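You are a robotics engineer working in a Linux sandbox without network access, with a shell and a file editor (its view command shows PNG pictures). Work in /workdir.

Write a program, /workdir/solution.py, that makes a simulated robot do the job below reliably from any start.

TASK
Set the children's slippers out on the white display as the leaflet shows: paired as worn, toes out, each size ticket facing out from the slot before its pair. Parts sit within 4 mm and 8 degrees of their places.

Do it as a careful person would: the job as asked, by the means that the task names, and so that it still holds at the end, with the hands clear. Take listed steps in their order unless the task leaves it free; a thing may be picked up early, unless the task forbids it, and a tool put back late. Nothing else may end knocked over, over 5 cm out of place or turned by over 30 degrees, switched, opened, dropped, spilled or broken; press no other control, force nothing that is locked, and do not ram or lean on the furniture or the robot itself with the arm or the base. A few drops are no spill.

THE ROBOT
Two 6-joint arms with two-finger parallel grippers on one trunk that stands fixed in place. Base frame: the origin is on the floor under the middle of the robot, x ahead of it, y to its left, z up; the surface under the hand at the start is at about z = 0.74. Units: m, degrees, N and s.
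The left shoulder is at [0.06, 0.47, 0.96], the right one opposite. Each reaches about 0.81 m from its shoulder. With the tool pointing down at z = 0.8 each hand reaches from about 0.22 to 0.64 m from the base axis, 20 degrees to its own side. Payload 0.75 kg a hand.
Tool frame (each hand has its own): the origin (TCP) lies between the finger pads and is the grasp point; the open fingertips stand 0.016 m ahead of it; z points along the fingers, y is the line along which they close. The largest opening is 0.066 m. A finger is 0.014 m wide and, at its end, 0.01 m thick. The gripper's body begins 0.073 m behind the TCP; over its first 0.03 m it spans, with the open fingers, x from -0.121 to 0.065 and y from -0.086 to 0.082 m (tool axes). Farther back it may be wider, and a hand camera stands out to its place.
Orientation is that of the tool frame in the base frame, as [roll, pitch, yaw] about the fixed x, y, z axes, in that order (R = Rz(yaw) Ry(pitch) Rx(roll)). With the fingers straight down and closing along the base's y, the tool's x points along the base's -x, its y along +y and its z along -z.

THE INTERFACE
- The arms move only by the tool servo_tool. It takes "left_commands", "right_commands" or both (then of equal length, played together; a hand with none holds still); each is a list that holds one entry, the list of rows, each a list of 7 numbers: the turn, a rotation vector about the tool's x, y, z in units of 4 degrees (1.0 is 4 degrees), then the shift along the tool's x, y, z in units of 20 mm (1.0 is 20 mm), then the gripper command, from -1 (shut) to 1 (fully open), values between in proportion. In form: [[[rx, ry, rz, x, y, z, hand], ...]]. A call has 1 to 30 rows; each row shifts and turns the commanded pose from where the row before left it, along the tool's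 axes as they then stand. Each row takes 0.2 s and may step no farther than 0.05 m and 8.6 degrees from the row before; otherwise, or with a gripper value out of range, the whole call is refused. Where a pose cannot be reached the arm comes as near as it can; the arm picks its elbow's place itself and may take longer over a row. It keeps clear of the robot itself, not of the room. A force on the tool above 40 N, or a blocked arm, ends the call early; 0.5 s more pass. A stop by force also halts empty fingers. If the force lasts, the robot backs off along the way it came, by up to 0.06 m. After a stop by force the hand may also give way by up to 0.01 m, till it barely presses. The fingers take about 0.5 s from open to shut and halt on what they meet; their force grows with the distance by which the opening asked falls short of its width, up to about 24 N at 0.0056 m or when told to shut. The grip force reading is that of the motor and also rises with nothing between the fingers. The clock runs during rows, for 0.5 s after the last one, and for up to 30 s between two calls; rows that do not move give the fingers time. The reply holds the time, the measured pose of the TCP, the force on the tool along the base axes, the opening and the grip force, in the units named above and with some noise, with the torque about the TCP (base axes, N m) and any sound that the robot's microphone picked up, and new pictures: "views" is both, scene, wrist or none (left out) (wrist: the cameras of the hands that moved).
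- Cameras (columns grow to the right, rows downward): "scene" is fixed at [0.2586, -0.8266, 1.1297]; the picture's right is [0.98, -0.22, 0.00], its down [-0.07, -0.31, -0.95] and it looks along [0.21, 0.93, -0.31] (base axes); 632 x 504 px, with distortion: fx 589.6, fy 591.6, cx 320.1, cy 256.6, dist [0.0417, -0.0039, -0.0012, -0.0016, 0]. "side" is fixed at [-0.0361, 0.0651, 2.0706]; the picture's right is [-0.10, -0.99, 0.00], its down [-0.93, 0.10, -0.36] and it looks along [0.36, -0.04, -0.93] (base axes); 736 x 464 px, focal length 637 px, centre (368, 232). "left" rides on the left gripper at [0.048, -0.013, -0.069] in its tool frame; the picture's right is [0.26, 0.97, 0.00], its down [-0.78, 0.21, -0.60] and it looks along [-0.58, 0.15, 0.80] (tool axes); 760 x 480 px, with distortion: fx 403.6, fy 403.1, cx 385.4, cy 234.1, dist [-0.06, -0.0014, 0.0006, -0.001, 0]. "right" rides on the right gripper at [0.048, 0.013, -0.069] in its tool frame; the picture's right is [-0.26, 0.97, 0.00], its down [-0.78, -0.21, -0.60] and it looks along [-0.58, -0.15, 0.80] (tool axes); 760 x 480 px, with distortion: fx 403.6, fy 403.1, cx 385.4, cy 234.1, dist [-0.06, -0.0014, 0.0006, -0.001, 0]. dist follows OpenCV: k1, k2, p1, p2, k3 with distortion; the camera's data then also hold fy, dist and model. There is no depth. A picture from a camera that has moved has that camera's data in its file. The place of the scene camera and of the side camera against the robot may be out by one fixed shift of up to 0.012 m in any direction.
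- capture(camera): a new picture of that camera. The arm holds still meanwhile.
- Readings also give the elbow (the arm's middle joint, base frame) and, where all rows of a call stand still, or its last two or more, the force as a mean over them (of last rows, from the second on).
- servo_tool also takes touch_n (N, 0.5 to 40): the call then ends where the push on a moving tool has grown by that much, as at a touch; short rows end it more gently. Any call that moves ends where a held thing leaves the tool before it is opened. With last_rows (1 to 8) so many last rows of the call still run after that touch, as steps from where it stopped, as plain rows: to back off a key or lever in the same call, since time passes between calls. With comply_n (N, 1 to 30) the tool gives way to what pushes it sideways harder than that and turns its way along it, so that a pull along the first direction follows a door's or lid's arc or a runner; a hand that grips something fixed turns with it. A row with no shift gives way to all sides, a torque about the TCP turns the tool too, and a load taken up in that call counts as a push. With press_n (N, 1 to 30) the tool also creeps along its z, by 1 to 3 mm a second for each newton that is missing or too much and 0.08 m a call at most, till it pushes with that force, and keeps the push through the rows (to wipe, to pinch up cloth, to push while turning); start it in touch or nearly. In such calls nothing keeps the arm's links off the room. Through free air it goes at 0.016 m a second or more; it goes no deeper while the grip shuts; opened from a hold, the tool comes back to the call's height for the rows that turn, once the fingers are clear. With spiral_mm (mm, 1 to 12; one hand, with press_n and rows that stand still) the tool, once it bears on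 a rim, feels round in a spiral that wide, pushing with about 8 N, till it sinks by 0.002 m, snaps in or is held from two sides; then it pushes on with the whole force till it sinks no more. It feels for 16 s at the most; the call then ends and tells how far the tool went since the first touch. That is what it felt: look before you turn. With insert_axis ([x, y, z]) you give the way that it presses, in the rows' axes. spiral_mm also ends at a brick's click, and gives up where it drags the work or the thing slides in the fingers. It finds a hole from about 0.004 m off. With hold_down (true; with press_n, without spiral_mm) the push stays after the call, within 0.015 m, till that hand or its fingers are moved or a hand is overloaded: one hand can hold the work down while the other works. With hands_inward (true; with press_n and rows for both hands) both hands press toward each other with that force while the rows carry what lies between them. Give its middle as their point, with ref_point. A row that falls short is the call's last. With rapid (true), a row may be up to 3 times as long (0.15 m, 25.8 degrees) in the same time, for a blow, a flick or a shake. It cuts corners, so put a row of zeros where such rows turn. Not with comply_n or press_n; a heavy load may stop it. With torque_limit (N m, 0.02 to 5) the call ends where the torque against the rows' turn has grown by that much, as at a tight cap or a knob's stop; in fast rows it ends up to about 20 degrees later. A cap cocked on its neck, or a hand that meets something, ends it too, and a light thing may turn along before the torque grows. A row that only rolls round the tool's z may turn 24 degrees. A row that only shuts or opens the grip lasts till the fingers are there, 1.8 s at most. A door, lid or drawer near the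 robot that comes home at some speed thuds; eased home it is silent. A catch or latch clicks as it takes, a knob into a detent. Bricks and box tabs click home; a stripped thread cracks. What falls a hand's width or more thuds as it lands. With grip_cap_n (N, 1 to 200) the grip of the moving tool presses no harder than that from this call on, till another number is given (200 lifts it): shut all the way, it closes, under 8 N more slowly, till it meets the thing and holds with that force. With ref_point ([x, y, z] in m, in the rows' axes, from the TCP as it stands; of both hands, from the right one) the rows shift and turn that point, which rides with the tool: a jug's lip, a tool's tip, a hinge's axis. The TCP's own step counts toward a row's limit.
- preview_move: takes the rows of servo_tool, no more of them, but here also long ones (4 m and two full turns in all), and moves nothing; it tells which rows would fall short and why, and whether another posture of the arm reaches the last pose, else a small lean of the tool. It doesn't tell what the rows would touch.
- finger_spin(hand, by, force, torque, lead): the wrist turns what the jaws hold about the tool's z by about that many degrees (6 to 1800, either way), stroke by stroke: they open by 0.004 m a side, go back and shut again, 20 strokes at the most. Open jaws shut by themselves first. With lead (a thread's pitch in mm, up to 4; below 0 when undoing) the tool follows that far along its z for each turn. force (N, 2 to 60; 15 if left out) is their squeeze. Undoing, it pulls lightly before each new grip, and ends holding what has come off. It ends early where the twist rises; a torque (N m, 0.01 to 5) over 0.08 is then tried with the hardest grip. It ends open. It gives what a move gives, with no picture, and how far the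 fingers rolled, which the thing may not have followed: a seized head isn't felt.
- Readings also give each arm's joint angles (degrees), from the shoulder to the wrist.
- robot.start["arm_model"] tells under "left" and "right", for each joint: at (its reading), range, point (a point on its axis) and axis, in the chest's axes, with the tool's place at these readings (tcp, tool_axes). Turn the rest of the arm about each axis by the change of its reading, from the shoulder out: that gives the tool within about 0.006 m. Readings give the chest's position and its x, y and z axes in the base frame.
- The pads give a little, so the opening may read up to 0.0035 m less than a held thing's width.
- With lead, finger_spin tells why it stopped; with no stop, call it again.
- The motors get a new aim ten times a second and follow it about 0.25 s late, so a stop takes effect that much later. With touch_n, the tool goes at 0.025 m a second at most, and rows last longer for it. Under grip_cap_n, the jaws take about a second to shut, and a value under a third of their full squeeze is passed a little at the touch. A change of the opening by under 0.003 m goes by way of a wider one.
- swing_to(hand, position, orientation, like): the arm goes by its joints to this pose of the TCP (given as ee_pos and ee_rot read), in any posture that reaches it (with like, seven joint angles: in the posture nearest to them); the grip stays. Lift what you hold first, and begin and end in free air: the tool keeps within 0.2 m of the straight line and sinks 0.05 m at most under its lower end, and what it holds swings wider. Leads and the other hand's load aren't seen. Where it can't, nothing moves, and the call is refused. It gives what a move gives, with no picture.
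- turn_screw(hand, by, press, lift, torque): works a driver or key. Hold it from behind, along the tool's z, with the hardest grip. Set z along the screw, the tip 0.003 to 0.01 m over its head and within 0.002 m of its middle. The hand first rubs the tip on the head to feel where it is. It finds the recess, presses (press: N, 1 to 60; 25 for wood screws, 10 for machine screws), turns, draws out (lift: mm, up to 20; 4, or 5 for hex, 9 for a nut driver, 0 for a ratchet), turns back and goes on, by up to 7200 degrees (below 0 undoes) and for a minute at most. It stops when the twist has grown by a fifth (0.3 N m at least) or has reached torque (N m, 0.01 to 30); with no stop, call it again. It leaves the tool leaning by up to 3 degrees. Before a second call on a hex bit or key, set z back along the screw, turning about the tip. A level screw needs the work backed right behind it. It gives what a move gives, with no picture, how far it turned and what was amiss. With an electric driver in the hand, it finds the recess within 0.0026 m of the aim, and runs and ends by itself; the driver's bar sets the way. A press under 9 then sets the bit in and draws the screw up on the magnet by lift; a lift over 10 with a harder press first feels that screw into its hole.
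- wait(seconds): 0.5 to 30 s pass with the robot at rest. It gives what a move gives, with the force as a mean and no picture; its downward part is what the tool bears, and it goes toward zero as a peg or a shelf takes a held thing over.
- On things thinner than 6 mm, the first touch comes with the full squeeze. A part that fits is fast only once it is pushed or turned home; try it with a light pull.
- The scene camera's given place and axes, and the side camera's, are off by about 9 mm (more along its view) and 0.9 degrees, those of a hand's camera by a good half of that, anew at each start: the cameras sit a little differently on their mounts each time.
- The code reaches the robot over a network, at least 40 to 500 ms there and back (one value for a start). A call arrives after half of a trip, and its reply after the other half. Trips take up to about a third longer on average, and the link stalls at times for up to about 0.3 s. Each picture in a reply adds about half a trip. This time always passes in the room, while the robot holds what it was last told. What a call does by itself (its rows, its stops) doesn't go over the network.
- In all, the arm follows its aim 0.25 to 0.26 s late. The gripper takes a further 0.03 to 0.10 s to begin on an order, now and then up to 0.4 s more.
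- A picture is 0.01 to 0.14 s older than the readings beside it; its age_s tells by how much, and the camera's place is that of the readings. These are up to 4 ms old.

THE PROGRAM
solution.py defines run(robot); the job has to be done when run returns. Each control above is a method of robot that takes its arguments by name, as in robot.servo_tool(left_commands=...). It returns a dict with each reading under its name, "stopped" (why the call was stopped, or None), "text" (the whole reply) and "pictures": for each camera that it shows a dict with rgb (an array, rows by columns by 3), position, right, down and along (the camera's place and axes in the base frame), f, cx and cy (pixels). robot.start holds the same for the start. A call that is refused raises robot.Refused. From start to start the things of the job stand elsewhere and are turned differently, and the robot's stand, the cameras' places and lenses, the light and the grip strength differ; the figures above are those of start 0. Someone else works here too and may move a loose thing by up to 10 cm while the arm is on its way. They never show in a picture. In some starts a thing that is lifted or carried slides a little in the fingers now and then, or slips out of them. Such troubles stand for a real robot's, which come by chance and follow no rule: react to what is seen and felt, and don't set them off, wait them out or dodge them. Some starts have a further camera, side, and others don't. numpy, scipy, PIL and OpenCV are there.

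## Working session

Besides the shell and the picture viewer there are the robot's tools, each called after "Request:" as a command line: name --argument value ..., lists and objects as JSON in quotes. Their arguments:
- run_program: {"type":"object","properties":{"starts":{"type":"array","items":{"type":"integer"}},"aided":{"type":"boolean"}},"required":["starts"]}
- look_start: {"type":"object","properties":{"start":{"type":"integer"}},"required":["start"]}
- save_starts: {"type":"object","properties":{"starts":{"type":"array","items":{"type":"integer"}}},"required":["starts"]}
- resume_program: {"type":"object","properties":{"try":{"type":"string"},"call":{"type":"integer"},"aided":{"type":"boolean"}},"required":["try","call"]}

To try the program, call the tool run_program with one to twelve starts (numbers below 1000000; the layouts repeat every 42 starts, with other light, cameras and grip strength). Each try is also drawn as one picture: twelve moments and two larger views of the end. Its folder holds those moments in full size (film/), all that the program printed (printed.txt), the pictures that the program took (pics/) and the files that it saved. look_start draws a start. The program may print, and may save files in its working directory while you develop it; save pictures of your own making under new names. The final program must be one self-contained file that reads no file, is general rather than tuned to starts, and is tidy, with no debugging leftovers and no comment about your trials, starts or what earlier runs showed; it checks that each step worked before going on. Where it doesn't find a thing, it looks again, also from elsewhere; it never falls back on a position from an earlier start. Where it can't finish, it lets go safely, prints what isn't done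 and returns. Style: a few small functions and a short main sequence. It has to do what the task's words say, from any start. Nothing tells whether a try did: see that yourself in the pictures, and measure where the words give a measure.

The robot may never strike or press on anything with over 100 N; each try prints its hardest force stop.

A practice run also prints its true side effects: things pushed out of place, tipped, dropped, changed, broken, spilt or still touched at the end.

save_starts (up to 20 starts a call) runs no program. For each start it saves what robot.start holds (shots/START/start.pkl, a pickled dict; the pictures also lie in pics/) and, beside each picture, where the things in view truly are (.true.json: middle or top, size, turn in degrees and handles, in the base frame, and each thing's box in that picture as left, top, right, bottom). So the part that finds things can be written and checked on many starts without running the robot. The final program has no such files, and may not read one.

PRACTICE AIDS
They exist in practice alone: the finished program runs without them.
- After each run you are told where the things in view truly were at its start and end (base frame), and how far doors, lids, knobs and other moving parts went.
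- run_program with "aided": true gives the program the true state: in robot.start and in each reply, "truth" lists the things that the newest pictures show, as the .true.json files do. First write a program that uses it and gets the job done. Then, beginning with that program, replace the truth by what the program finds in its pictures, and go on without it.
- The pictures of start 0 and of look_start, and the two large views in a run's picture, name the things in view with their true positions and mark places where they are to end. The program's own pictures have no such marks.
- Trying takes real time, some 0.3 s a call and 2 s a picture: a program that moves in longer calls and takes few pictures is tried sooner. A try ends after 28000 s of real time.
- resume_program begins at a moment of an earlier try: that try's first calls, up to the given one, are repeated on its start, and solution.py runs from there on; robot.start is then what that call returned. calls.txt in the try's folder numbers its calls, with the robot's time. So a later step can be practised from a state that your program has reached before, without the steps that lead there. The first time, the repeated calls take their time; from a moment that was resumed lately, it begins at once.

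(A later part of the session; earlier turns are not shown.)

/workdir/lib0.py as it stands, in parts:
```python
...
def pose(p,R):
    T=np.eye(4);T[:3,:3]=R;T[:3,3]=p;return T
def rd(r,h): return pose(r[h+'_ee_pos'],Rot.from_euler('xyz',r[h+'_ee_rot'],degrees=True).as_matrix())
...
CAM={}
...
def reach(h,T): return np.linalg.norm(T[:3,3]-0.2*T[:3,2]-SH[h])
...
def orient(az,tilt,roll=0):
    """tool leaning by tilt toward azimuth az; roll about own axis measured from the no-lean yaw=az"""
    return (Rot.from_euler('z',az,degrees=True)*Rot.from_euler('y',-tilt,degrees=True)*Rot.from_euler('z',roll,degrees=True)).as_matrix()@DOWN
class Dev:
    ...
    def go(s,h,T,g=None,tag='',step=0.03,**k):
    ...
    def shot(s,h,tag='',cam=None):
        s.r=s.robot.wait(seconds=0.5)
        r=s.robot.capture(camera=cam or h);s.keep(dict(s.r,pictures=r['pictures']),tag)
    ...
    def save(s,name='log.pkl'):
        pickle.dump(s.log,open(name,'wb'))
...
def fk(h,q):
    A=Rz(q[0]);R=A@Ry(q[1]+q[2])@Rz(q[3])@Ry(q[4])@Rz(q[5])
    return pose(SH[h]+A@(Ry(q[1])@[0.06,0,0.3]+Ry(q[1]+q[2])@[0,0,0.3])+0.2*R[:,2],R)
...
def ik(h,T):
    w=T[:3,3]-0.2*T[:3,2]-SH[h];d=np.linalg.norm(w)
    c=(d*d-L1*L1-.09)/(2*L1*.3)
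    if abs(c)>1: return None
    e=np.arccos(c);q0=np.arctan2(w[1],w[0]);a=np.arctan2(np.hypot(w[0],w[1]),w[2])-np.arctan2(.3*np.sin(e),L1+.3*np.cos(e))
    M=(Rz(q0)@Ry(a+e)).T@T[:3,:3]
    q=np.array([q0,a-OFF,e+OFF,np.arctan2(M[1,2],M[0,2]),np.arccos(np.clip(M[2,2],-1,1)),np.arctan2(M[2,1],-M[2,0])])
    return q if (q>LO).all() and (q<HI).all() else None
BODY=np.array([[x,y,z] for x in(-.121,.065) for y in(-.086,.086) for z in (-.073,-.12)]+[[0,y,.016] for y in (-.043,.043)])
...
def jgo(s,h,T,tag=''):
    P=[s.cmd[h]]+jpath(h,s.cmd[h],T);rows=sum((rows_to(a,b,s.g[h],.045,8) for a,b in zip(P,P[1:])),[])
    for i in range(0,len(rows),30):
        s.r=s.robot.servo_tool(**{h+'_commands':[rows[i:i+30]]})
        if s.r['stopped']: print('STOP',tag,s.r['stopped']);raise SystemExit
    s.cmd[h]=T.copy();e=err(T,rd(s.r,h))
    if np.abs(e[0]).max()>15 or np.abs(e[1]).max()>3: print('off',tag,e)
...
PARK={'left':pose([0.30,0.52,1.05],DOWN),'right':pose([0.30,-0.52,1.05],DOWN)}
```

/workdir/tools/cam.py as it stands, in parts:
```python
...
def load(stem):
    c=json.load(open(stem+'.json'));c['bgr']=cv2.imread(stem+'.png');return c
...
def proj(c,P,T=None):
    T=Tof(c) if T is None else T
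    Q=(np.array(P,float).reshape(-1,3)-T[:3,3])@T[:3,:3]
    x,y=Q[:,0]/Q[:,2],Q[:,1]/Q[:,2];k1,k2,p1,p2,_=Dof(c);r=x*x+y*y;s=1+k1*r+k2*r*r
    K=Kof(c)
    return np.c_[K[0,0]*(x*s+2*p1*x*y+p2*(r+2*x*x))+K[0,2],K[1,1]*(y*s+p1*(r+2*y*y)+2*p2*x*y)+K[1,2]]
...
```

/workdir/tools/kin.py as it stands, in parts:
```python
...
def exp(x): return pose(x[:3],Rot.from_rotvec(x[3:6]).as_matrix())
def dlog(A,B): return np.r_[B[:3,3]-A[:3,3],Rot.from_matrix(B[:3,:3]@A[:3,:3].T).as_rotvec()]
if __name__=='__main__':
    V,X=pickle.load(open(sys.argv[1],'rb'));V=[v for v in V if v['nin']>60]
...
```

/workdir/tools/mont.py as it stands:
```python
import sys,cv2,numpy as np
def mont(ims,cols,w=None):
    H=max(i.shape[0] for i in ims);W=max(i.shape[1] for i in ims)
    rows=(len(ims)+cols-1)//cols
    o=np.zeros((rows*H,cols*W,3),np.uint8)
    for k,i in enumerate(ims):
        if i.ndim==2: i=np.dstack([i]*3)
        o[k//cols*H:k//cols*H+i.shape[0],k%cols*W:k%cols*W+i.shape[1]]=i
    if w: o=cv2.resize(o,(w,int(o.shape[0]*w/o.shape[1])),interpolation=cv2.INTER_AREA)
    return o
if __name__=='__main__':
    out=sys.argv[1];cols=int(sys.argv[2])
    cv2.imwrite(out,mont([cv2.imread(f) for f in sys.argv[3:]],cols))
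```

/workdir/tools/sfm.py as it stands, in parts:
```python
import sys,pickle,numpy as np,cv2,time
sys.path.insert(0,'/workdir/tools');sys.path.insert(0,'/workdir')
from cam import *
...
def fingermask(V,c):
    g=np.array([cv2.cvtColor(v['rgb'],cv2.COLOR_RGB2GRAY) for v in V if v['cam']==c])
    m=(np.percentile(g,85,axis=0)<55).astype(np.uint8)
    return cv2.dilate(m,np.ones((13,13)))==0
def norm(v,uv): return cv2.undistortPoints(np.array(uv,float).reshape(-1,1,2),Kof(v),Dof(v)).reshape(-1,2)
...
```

View /workdir/v/a.png

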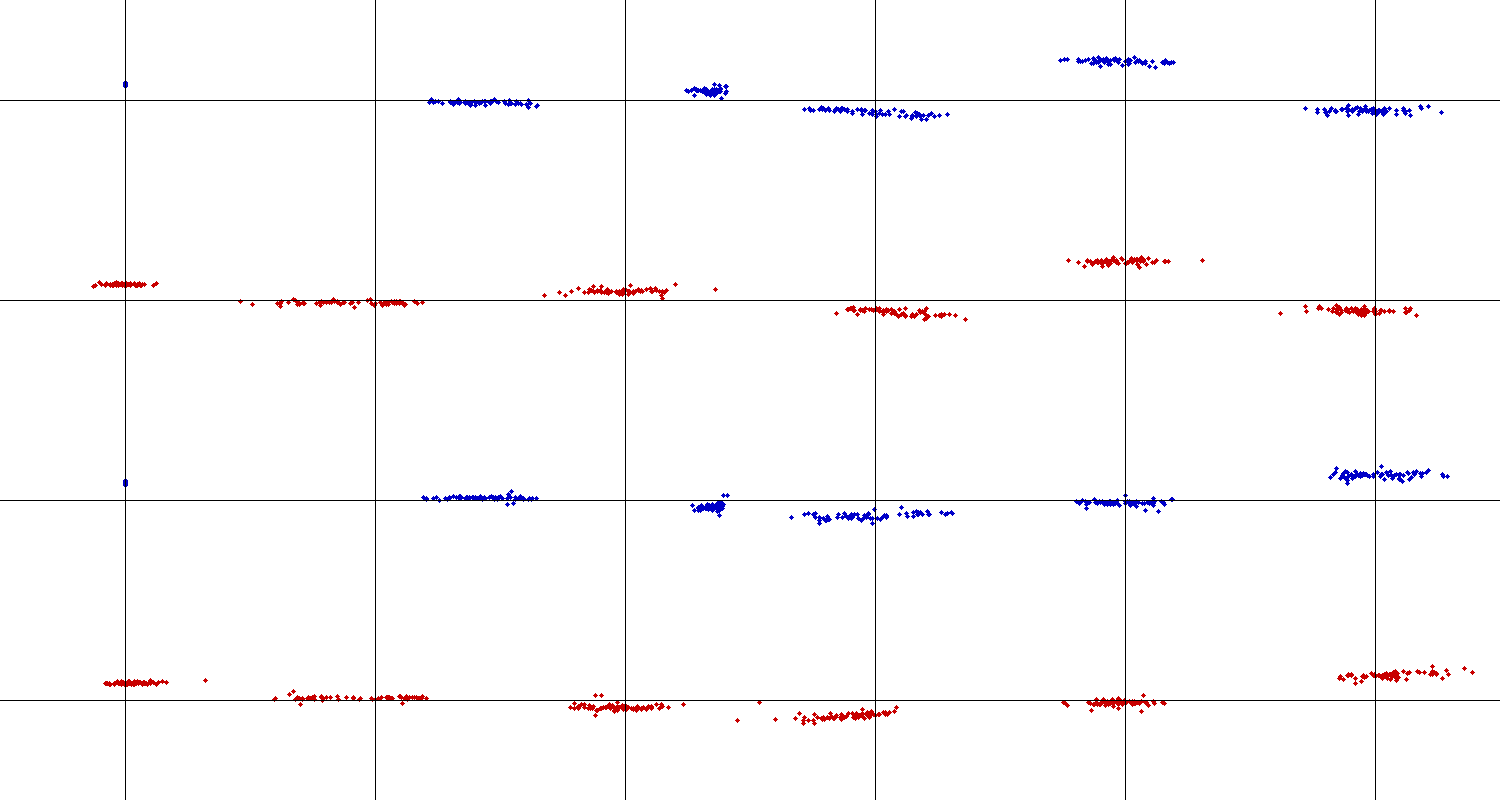

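```bash
cd /workdir
cat > tools/cal.py <<'E'
from kin import *
def fit(V):
    W=[v for v in V if v['nin']>60]
    for v in V: v['q']=ik(v['cam'],rd(v['r'],v['cam']))
    def model(x,v):
        h=v['cam'];p=x[7:].reshape(2,-1)[int(h=='right')];return fk(h,v['q']+p[6:12])@CAM[h]@exp(p[:6])
    def gauge(x,T):
        T=T.copy();T[:3,3]=(T[:3,3]-[.5,0,.8])*(1+x[6])+[.5,0,.8];return exp(x[:6])@T
    pw=np.r_[np.zeros(7),np.tile([.3/.006]*3+[.3/.007]*3+[.3/.03]*6,2)]
    f=lambda x:np.r_[np.concatenate([dlog(model(x,v),gauge(x,v['T']))*[1e3,1e3,1e3,200,200,200] for v in W]),x*pw]
    x=least_squares(f,np.zeros(31),method='lm').x
    for v in V:
        v['Tk']=model(x,v);v['Tb']=gauge(x,v['T']) if v['nin']>60 else v['Tk'];v['mount']=CAM[v['cam']]@exp(x[7:].reshape(2,-1)[int(v['cam']=='right')][:6])
    return x,gauge
if __name__=='__main__':
    V,X=pickle.load(open(sys.argv[1],'rb'));x,g=fit(V);X=np.array([g(x,pose(p,np.eye(3)))[:3,3] for p in X])
    print(np.round(x[7:].reshape(2,-1)*([1e3]*3+[57.3]*9),2))
    pickle.dump((V,X),open(sys.argv[1].replace('sfm','cal'),'wb'))
E
python3 tools/cal.py sfm_007.pkl; python3 - <<'E'
import sys,pickle;sys.path.insert(0,'tools')
from cam import *;from mont import mont
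V,X=pickle.load(open('cal_007.pkl','rb'))
ims=[]
for c in ('left','right'):
    W=[v for v in V if v['cam']==c];g=np.percentile(np.array([v['rgb'] for v in W]),70,axis=0).astype(np.uint8)[...,::-1].copy();g=(255*(g/255)**.6).astype(np.uint8)
    for s in (-1,1):
        P=[[x,s*y,z] for x in(-.007,.007) for y in (.033,.043) for z in (0.016,0)]
        for u in proj(W[0],P,W[0]['mount']): cv2.circle(g,tuple(np.int32(u)),2,(0,255,0),-1)
    ims.append(g)
def line(im,v,A,B,c):
    P=np.linspace(A,B,60);T=v['Tb'];ok=((P-T[:3,3])@T[:3,2]>0.5*np.linalg.norm(P-T[:3,3],axis=1))
    for u in proj(v,P[ok],T): cv2.circle(im,tuple(np.int32(u.round())),1,c,-1)
for i in (0,20,110,120):
    v=V[i];im=v['rgb'][...,::-1].copy()
    C=np.array([[.3875+a*.0975,b*.4,.766] for a,b in((1,1),(1,-1),(-1,-1),(-1,1),(1,1))])
    for a,b in zip(C,C[1:]): line(im,v,a,b,(0,255,0))
    for x in (.525,.561,.597,.633): line(im,v,[x,-.3375-.025,.788],[x,-.3375+.025,.788],(0,255,255))
    ims.append(im)
cv2.imwrite('v/a.png',mont(ims,2))
m=(X[:,0]>.3)&(X[:,0]<.48)&(abs(X[:,1])<.39)&(X[:,2]<.75);print(np.histogram(X[m,2],np.arange(.736,.752,.001)))
m=(X[:,1]>.5)&(X[:,2]<.75)&(X[:,0]>.3);print(np.median(X[m,2]),m.sum())
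E
```

```text
[[ 1.12 -6.02 -9.09 -0.78 -0.01 -0.09  0.79 -0.14  0.42 -0.63  1.94 -1.03]
 [ 7.89 -1.82  2.79 -0.76  0.12  0.21  0.85  0.18 -0.4  -0.81 -0.16  2.33]]
(array([0, 0, 0, 0, 0, 0, 0, 0, 0, 0, 1, 1, 0, 1, 0, 0]), array([0.736, 0.737, 0.738, 0.739, 0.74 , 0.741, 0.742, 0.743, 0.744,
       0.745, 0.746, 0.747, 0.748, 0.749, 0.75 , 0.751, 0.752]))
0.7418584256521431 39
```

View /workdir/v/a.png

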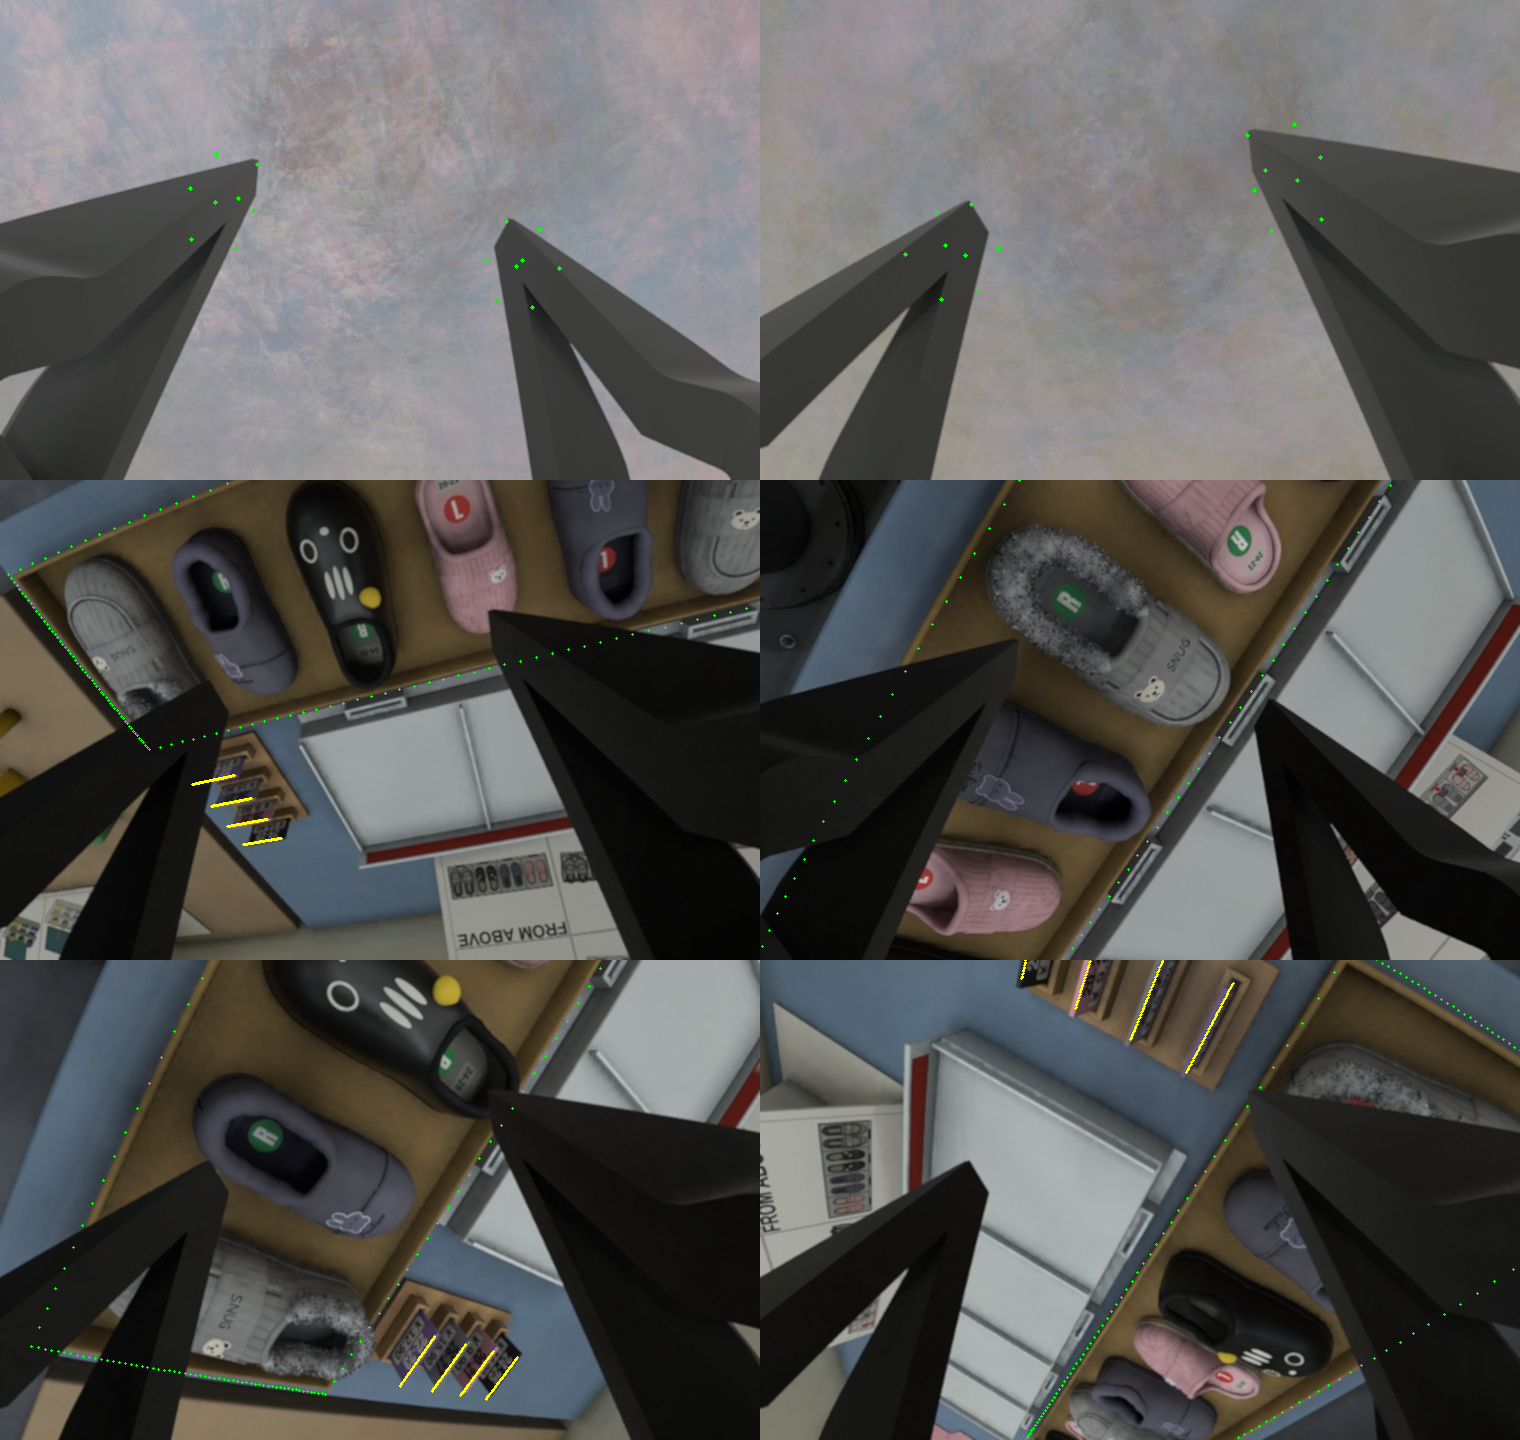

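```bash
cd /workdir; cat > tools/ortho.py <<'E'
import sys,pickle;sys.path.insert(0,'/workdir/tools');sys.path.insert(0,'/workdir')
from cam import *
from mont import mont
from sfm import fingermask
def loadcal(f):
    V,X=pickle.load(open(f,'rb'));M={c:fingermask(V,c) for c in('left','right')}
    for v in V: v['m']=M[v['cam']]
    return V,X
def sample(v,P,img,key='Tb'):
    T=v[key];sh=P.shape[:-1];P=P.reshape(-1,3);D=P-T[:3,3];d=np.linalg.norm(D,axis=1);ok=D@T[:3,2]>.6*d
    u=proj(v,P,T).astype(np.float32);u[~ok]=-9;n=len(u);pad=(-n)%1000;u=np.r_[u,np.zeros((pad,2),np.float32)].reshape(-1,1000,2)
    val=cv2.remap(img,u[...,0],u[...,1],cv2.INTER_LINEAR);m=cv2.remap(v['m'].astype(np.uint8),u[...,0],u[...,1],cv2.INTER_NEAREST)
    val=val.reshape(-1,*img.shape[2:])[:n].reshape(sh+img.shape[2:]);return val,m.ravel()[:n].reshape(sh)>0,(D/d[:,None]).reshape(sh+(3,)),d.reshape(sh)
def composite(V,P,n=(0,0,1),p=6):
    acc=np.zeros(P.shape[:-1]+(3,));W=np.zeros(P.shape[:-1])+1e-12
    for v in V:
        val,m,d,r=sample(v,P,v['rgb']);w=m*np.clip(-d@np.array(n,float),0,1)**p/r**3;acc+=val*w[...,None];W+=w
    return (acc/W[...,None])[...,::-1].astype(np.uint8)
def grid(o,a,b,ra,rb,res):
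    """rows along a, cols along b"""
    A=np.arange(ra[0],ra[1],res*np.sign(ra[1]-ra[0]));B=np.arange(rb[0],rb[1],res*np.sign(rb[1]-rb[0]))
    return np.array(o)+A[:,None,None]*np.array(a)+B[None,:,None]*np.array(b)
def ticks(im,ra,rb,res,step,lines=False):
    im=im.copy()
    for ax,r in enumerate((ra,rb)):
        for t in np.arange(np.ceil(min(r)/step-1e-6)*step,max(r),step):
            k=int(round(abs(t-r[0])/res));L=max(im.shape) if lines else 8;ov=im.copy()
            if ax==0: cv2.line(ov,(0,k),(L,k),(0,255,255));cv2.putText(im,'%.0f'%(t*1e3),(9,k+4),0,.4,(0,255,255))
            else: cv2.line(ov,(k,0),(k,L),(0,255,255));cv2.putText(im,'%.0f'%(t*1e3),(k-12,20),0,.4,(0,255,255))
            if lines: im=cv2.addWeighted(im,.8,ov,.2,0)
            else: im=np.maximum(im,ov)
    return im
def gam(im,g=.65): return (255*(im/255.)**g).astype(np.uint8)
E
python3 - <<'E'
import sys;sys.path.insert(0,'tools')
from ortho import *
V,X=loadcal('cal_007.pkl')
ra,rb=(.72,.27),(.43,-.43)
cv2.imwrite('v/a.png',ticks(gam(composite(V,grid([0,0,.766],[1,0,0],[0,1,0],ra,rb,.0005))),ra,rb,.0005,.05,True))
E
```

```text
/workdir/tools/ortho.py:11: RuntimeWarning: overflow encountered in cast
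  u=proj(v,P,T).astype(np.float32);u[~ok]=-9;n=len(u);pad=(-n)%1000;u=np.r_[u,np.zeros((pad,2),np.float32)].reshape(-1,1000,2)
```

View /workdir/v/a.png

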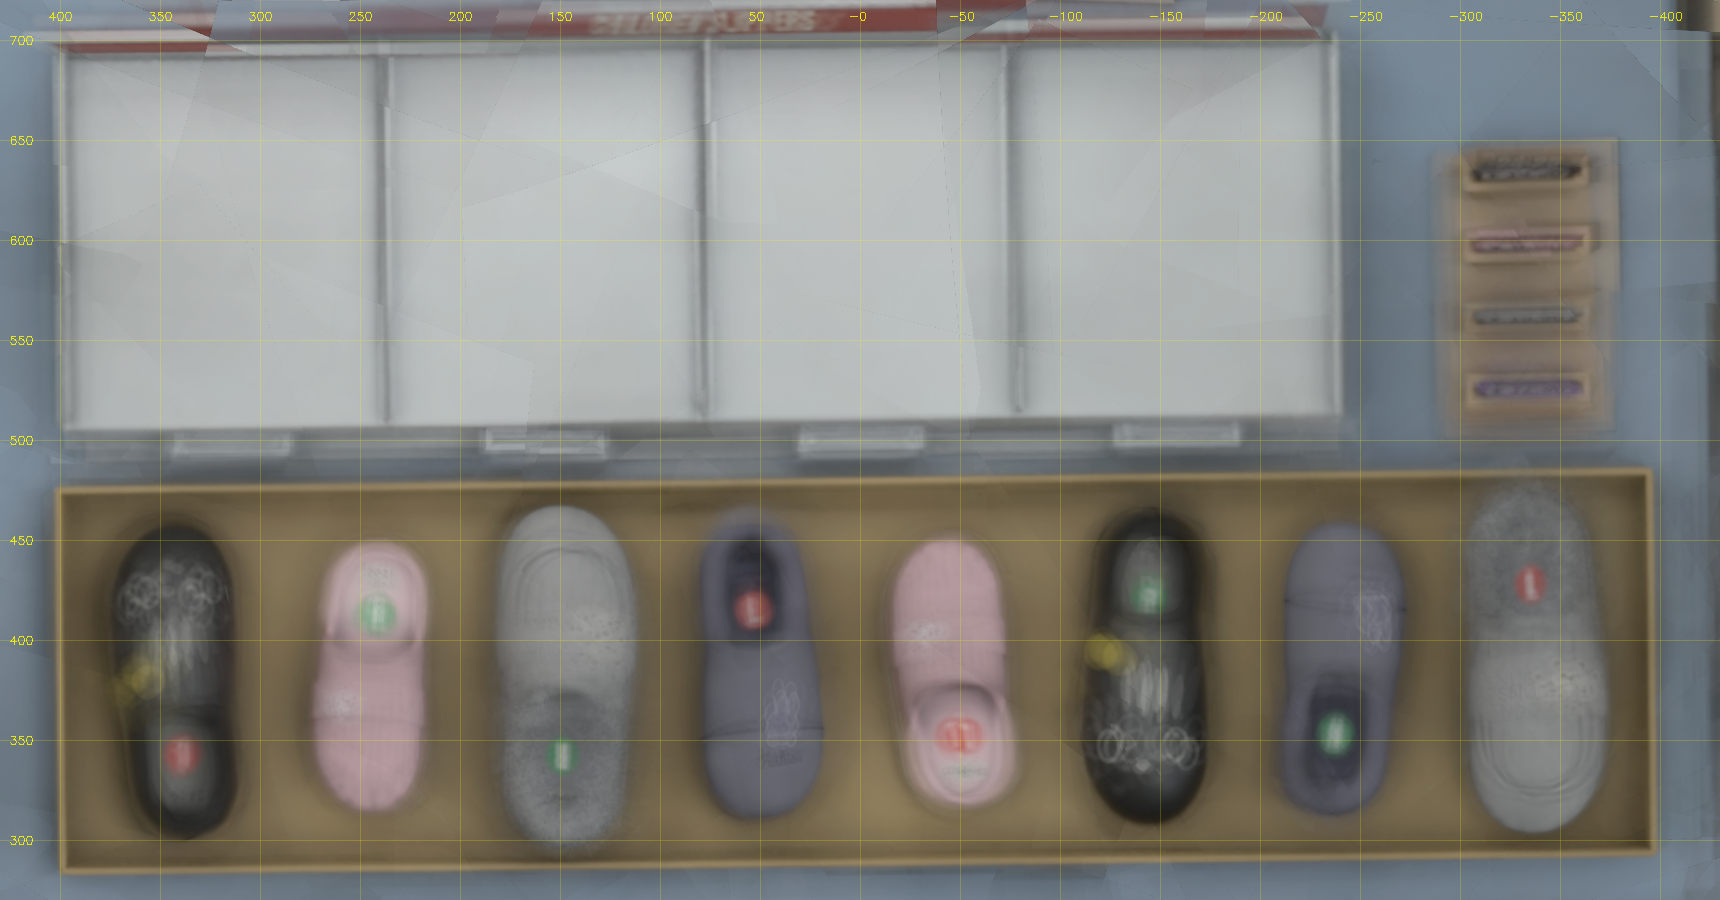

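```bash
cd /workdir; cat >> tools/ortho.py <<'E'
np.seterr(all='ignore')
def edgemaps(V,s=1.0):
    for v in V:
        g=np.log(cv2.GaussianBlur(v['rgb'].astype(np.float32),(0,0),s)+12);gx=cv2.Sobel(g,cv2.CV_32F,1,0)/8;gy=cv2.Sobel(g,cv2.CV_32F,0,1)/8
        m=np.sqrt((gx**2+gy**2).mean(2));v['e']=(np.clip(m-cv2.GaussianBlur(m,(0,0),1.6),0,None)/(m+.01)).astype(np.float32)
def section(V,P,axis,offs):
    acc=np.zeros(P.shape[:-1]);W=acc+1e-9
    for v in V:
        for t in offs:
            c=P[P.shape[0]//2,P.shape[1]//2]+t*np.array(axis);D=c-v['Tb'][:3,3]
            if D@v['Tb'][:3,2]<.6*np.linalg.norm(D) or np.linalg.norm(D)>.36: continue
            val,m,d,r=sample(v,P+t*np.array(axis),v['e']);w=m/r**2;acc+=val*w;W+=w
    a=acc/W;a=(a-np.percentile(a,30))/(a.max()-np.percentile(a,30));return np.dstack([(255*a.clip(0,1)).astype(np.uint8)]*3)
E
python3 - <<'E'
import sys;sys.path.insert(0,'tools')
from ortho import *
V,X=loadcal('cal_007.pkl');edgemaps(V)
a=np.radians(.65);U=np.array([np.cos(a),np.sin(a),0]);W=np.array([-np.sin(a),np.cos(a),0]);Z=np.array([0,0,1.]);o=np.array([.51,.079,.74])
ims=[];res=.0002
ra,rb=(.08,-.008),(-.03,.2)
for offs in ([-.31,-.29,-.18,-.16,-.13,-.02,0,.02,.13,.16,.18,.29,.31],[c+d for c in(-.237,-.079,.079,.237) for d in(-.015,0,.015)]):
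    ims.append(ticks(section(V,grid(o,Z,U,ra,rb,res),W,offs),ra,rb,res,.01))
cv2.imwrite('v/a.png',mont(ims,1))
E
```

```text
(no output)
```

View /workdir/v/a.png

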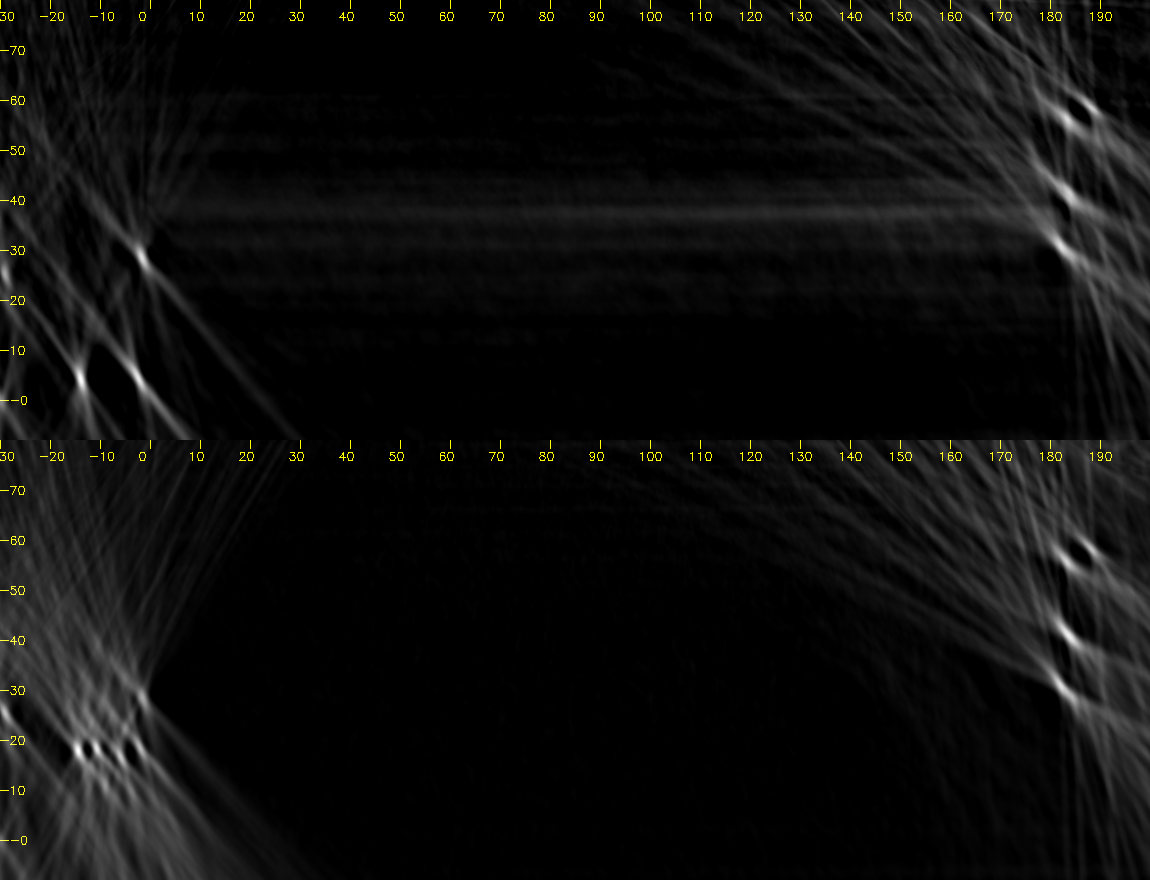

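```bash
cd /workdir; python3 - <<'E'
import sys;sys.path.insert(0,'tools')
from ortho import *
V,X=loadcal('cal_007.pkl');edgemaps(V,0.8)
a=np.radians(.65);U=np.array([np.cos(a),np.sin(a),0]);W=np.array([-np.sin(a),np.cos(a),0]);Z=np.array([0,0,1.]);o=np.array([.51,.079,.74])
ims=[];res=.0001
ra,rb=(.04,-.002),(-.025,.02)
for c in (-.237,-.079,.079,.237):
    ims.append(ticks(section(V,grid(o,Z,U,ra,rb,res),W,c+np.linspace(-.02,.02,5)),ra,rb,res,.005))
for c in (-.316,-.158,0,.316):
    ra,rb=(.055,.013),(c+.022,c-.023)
    ims.append(ticks(section(V,grid(o,Z,W,ra,rb,res),U,np.linspace(.02,.16,8)),ra,rb,res,.005))
A=mont(ims,4);ims=[]
for c in (-.237,-.079,.079,.237):
    ra,rb=(.012,-.03),(c+.045,c-.045)
    ims.append(ticks(gam(composite(V,grid(o+Z*.018,U,W,ra,rb,res),p=16),1.2),ra,rb,res,.005))
cv2.imwrite('v/a.png',mont([A,mont(ims,2)],1))
E
```

```text
(no output)
```

View /workdir/v/a.png

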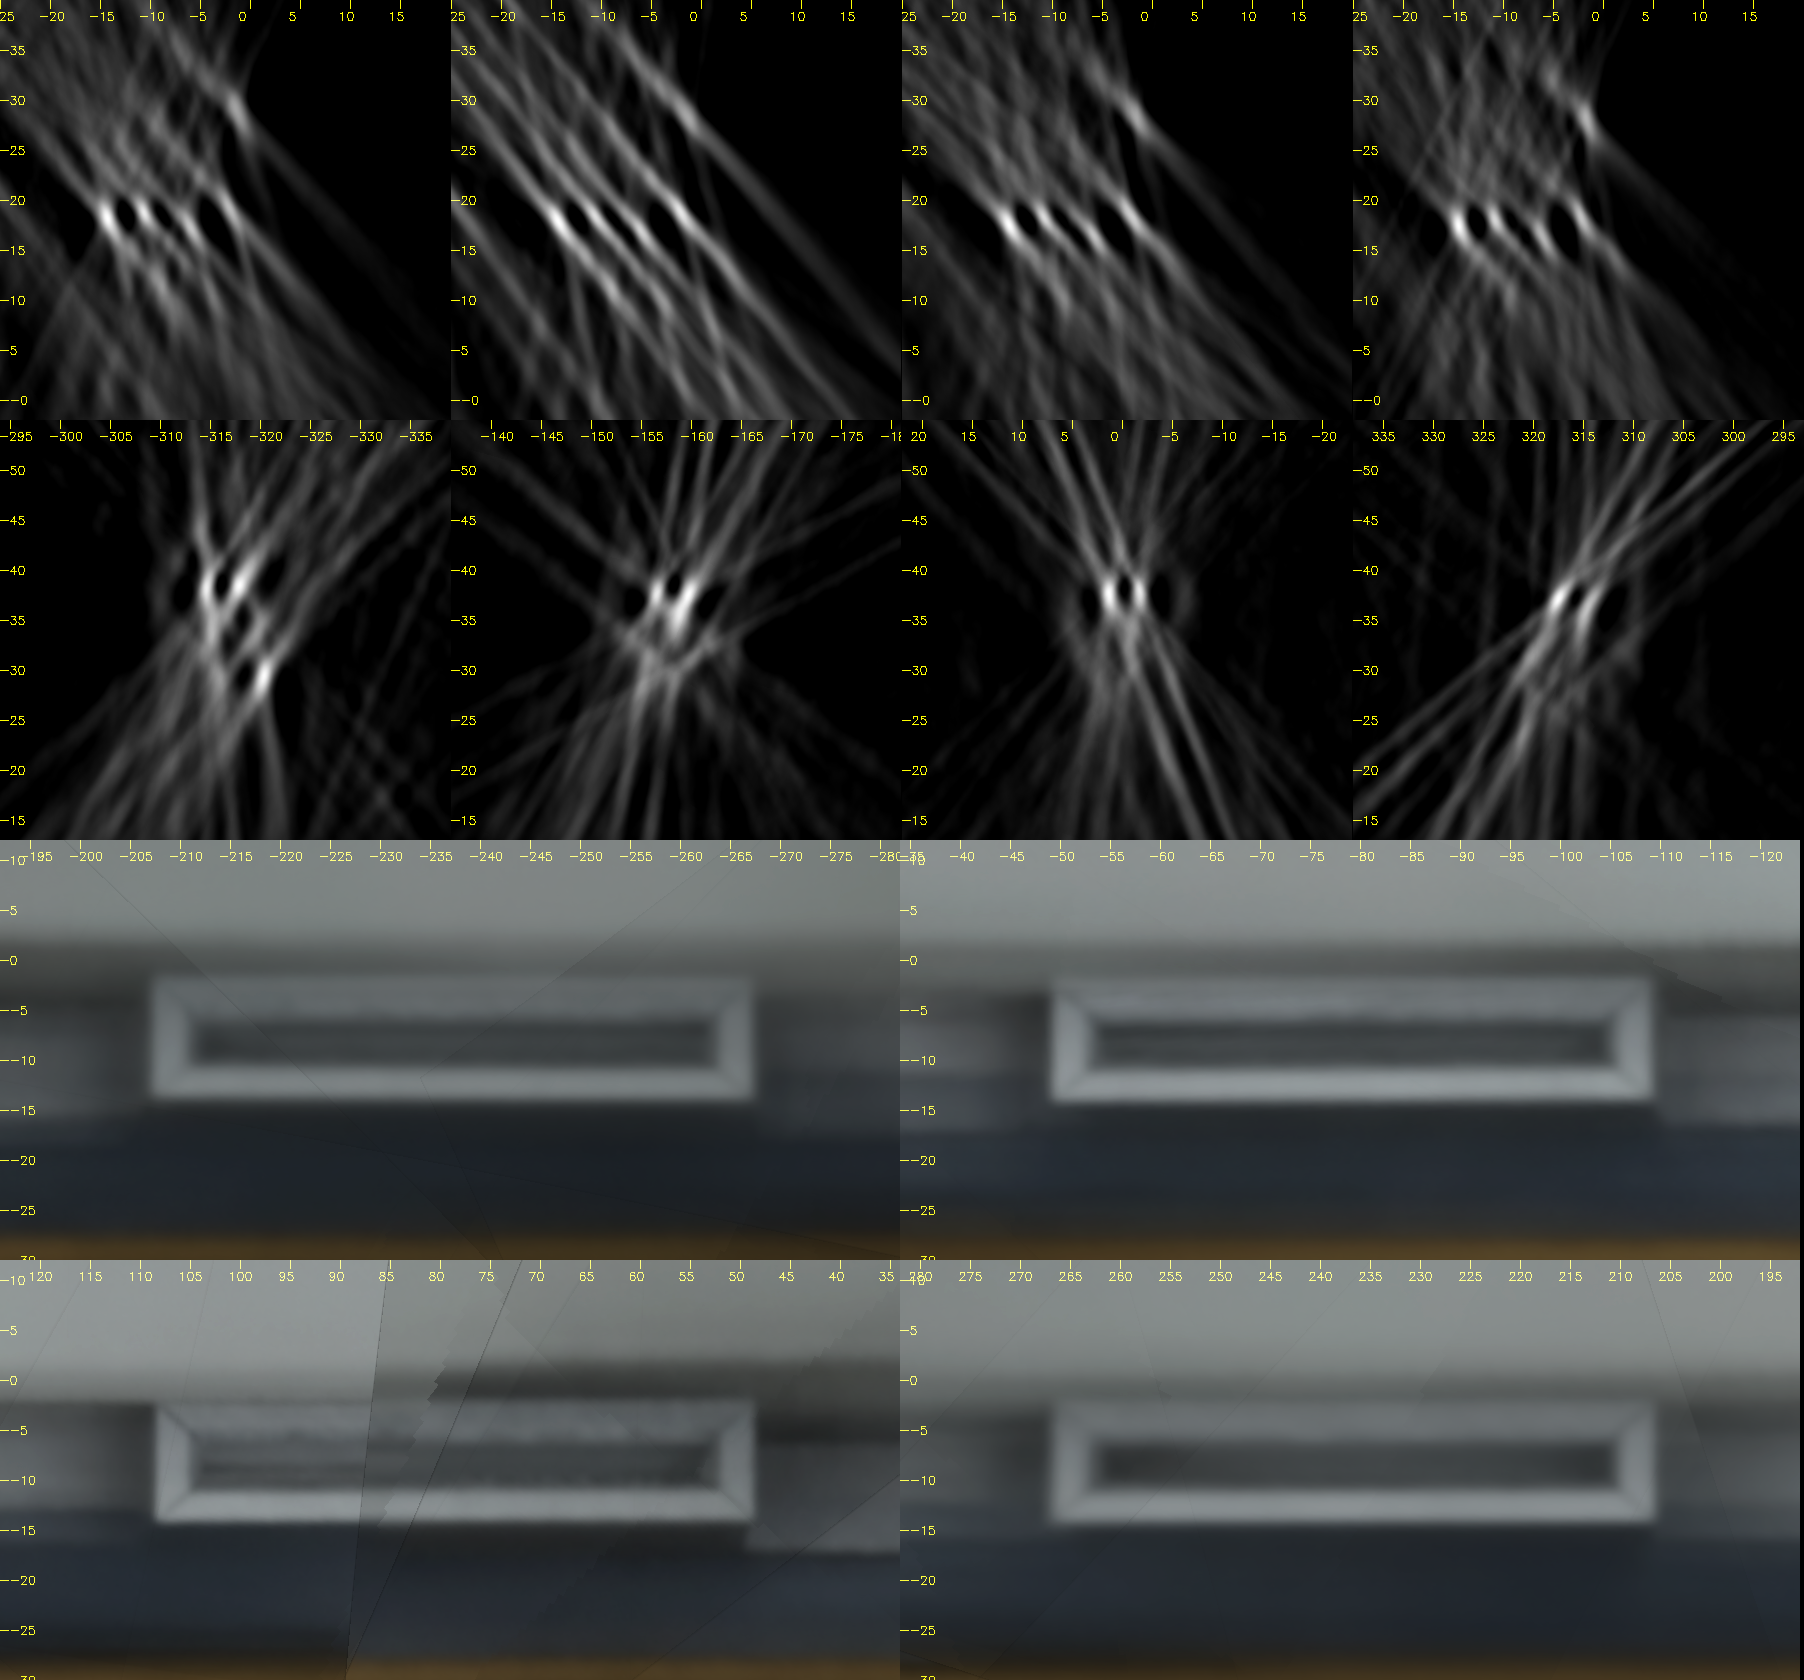

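```bash
cd /workdir
python3 - <<'E'
import sys;sys.path.insert(0,'tools')
from ortho import *
V,X=loadcal('cal_007.pkl')
P=X[(X[:,0]>.73)&(X[:,0]<.9)&(X[:,1]>-.15)&(X[:,1]<.24)&(X[:,2]>.76)];print(len(P));m=np.ones(len(P),bool)
for t in(.02,.01,.005,.003,.002,.001):
    c=P[m].mean(0);n=np.linalg.svd(P[m]-c)[2][2];m=abs((P-c)@n)<t
n*=-np.sign(n[0]);print(c,n,m.sum())
a=np.cross([0,0,1],n);a/=np.linalg.norm(a);b=np.cross(n,a);print(a,b)
pickle.dump((c,n,a,b),open('leaf.pkl','wb'))
ra,rb=(.26,-.1),(-.27,.27)
cv2.imwrite('v/a.png',ticks(gam(composite(V,grid(c,b,a,ra,rb,.0004),n,2)),ra,rb,.0004,.02))
E
```

```text
600
[0.7718679  0.01831825 0.81318629] [-0.8638345   0.03452219  0.50259146] 478
[-0.03993201 -0.9992024   0.        ] [ 0.50219059 -0.02006949  0.86452405]
```

View /workdir/v/a.png

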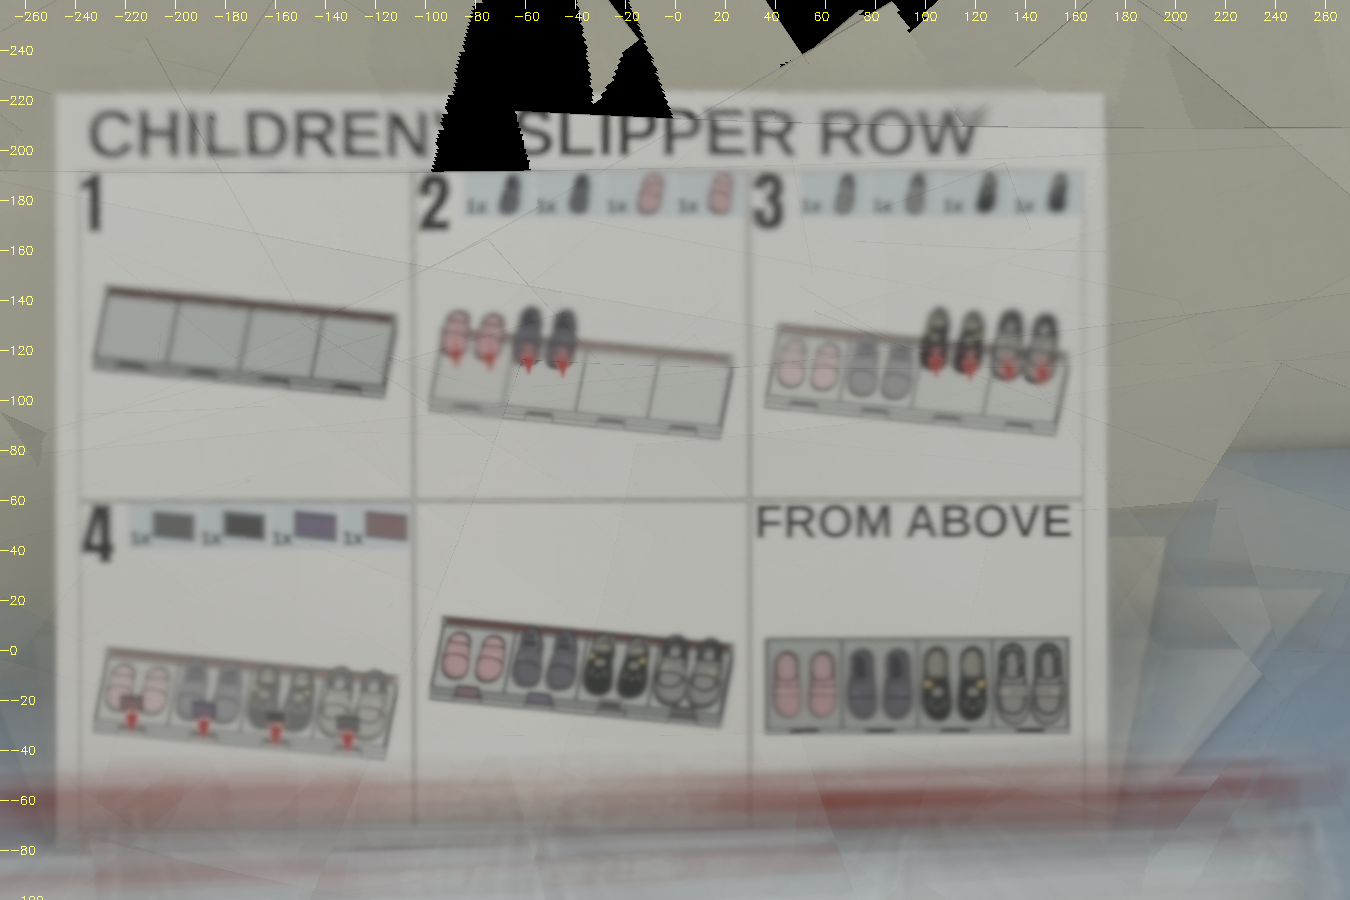

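```bash
cd /workdir; python3 - <<'E'
import sys;sys.path.insert(0,'tools')
from ortho import *
from kin import *
V,X=loadcal('cal_007.pkl');c,n,a,b=pickle.load(open('leaf.pkl','rb'))
v=[v for v in V if v['cam']=='right'][0];h='right';off=np.radians([0.85,0.18,-0.4,-0.81,-0.16,2.33])
rng=np.random.default_rng(0)
PT=np.r_[BODY,[[x,y,z] for x in (-.121,0,.065) for y in(-.086,0,.086) for z in (-.073,-.1)],[[0,y,-.03] for y in (-.06,.06)]]
def score(p,G):
    T=pose(p[:3],orient(*p[3:]));q=ik(h,T)
    if q is None or reach(h,T)>.601 or q[4]<.15 or abs(q[3])>1.6: return 0
    W=PT@T[:3,:3].T+T[:3,3]
    if ((W-c)@n).min()<.015 or np.any((W[:,0]<.715)&(W[:,2]<.815)) or W[:,2].min()<.80: return 0
    C=T@v['mount'];u=proj(v,G,C)
    if u.min()<12 or u[:,0].max()>748 or u[:,1].max()>468 or not v['m'][u[:,1].astype(int),u[:,0].astype(int)].all(): return 0
    return min(np.linalg.norm(proj(v,G+a*.001,C)-u,axis=1).min(),np.linalg.norm(proj(v,G+b*.001,C)-u,axis=1).min())
out=[]
for a0,a1 in ((.034,.16),(.034,.1),(.09,.16),(.034,.07),(.12,.16)):
    G=grid(c,a,b,(a0,a1+.001),(-.036,.01),.007).reshape(-1,3);best=(0,None)
    for k in range(40000):
        p=np.array([rng.uniform(.62,.76),rng.uniform(-.2,0),rng.uniform(.81,.93),rng.uniform(-10,60),rng.uniform(20,80),rng.uniform(-120,120)]) if k<20000 else best[1]+rng.normal(size=6)*[.01,.01,.01,5,5,8]*rng.uniform()**2
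        s=score(p,G)
        if s>best[0]: best=(s,p)
    print(best[0],best[1].round(3));T=pose(best[1][:3],orient(*best[1][3:]));out.append(np.round(ik(h,T)-off,4).tolist())
print(out);open('tmp.txt','w').write(repr(out))
E
cat lib0.py > solution.py; cat >> solution.py <<E
def run(robot):
    d=Dev(robot);h='right'
    d.jgo('left',PARK['left'])
    d.jgo(h,pose([0.58,-0.15,0.95],orient(25,35)))
    for q in $(cat tmp.txt):
        T=fk(h,np.array(q));U=T.copy();U[:3,3]+=[-.03,-.02,.04]
        d.jgo(h,U);d.go(h,T,step=.01);d.shot(h,'leaf');d.shot(h,'leaf')
        T[:3,3]+=[-.002,-.003,.002];d.go(h,T,step=.01);d.shot(h,'leaf');d.go(h,U)
    d.jgo(h,pose([0.58,-0.15,0.95],orient(25,35)))
    d.save()
E
```

```text
2.5426503682323673 [  0.714  -0.09    0.86   38.686  61.454 -89.419]
2.8383742616540966 [ 7.2600e-01 -7.7000e-02  8.6200e-01  3.3809e+01  6.1285e+01 -8.3133e+01]
2.9381510346091955 [  0.723  -0.114   0.848  29.244  49.29  -43.474]
3.1287710885687843 [ 7.3700e-01 -6.7000e-02  8.9400e-01  2.4180e+01  7.6053e+01 -7.7156e+01]
3.486635703153856 [  0.753  -0.139   0.861  25.719  57.79  -74.472]
[[0.4668, 1.108, 0.748, 0.6699, 0.2836, 0.79], [0.5005, 1.2185, 0.5186, 0.2084, 0.3487, 1.1913], [0.4733, 1.213, 0.46, 0.0435, 0.6152, 0.6795], [0.5589, 1.2184, 0.5715, -1.3518, 0.1531, 2.7065], [0.4305, 1.2056, 0.5115, 0.0214, 0.4225, 1.2506]]
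```

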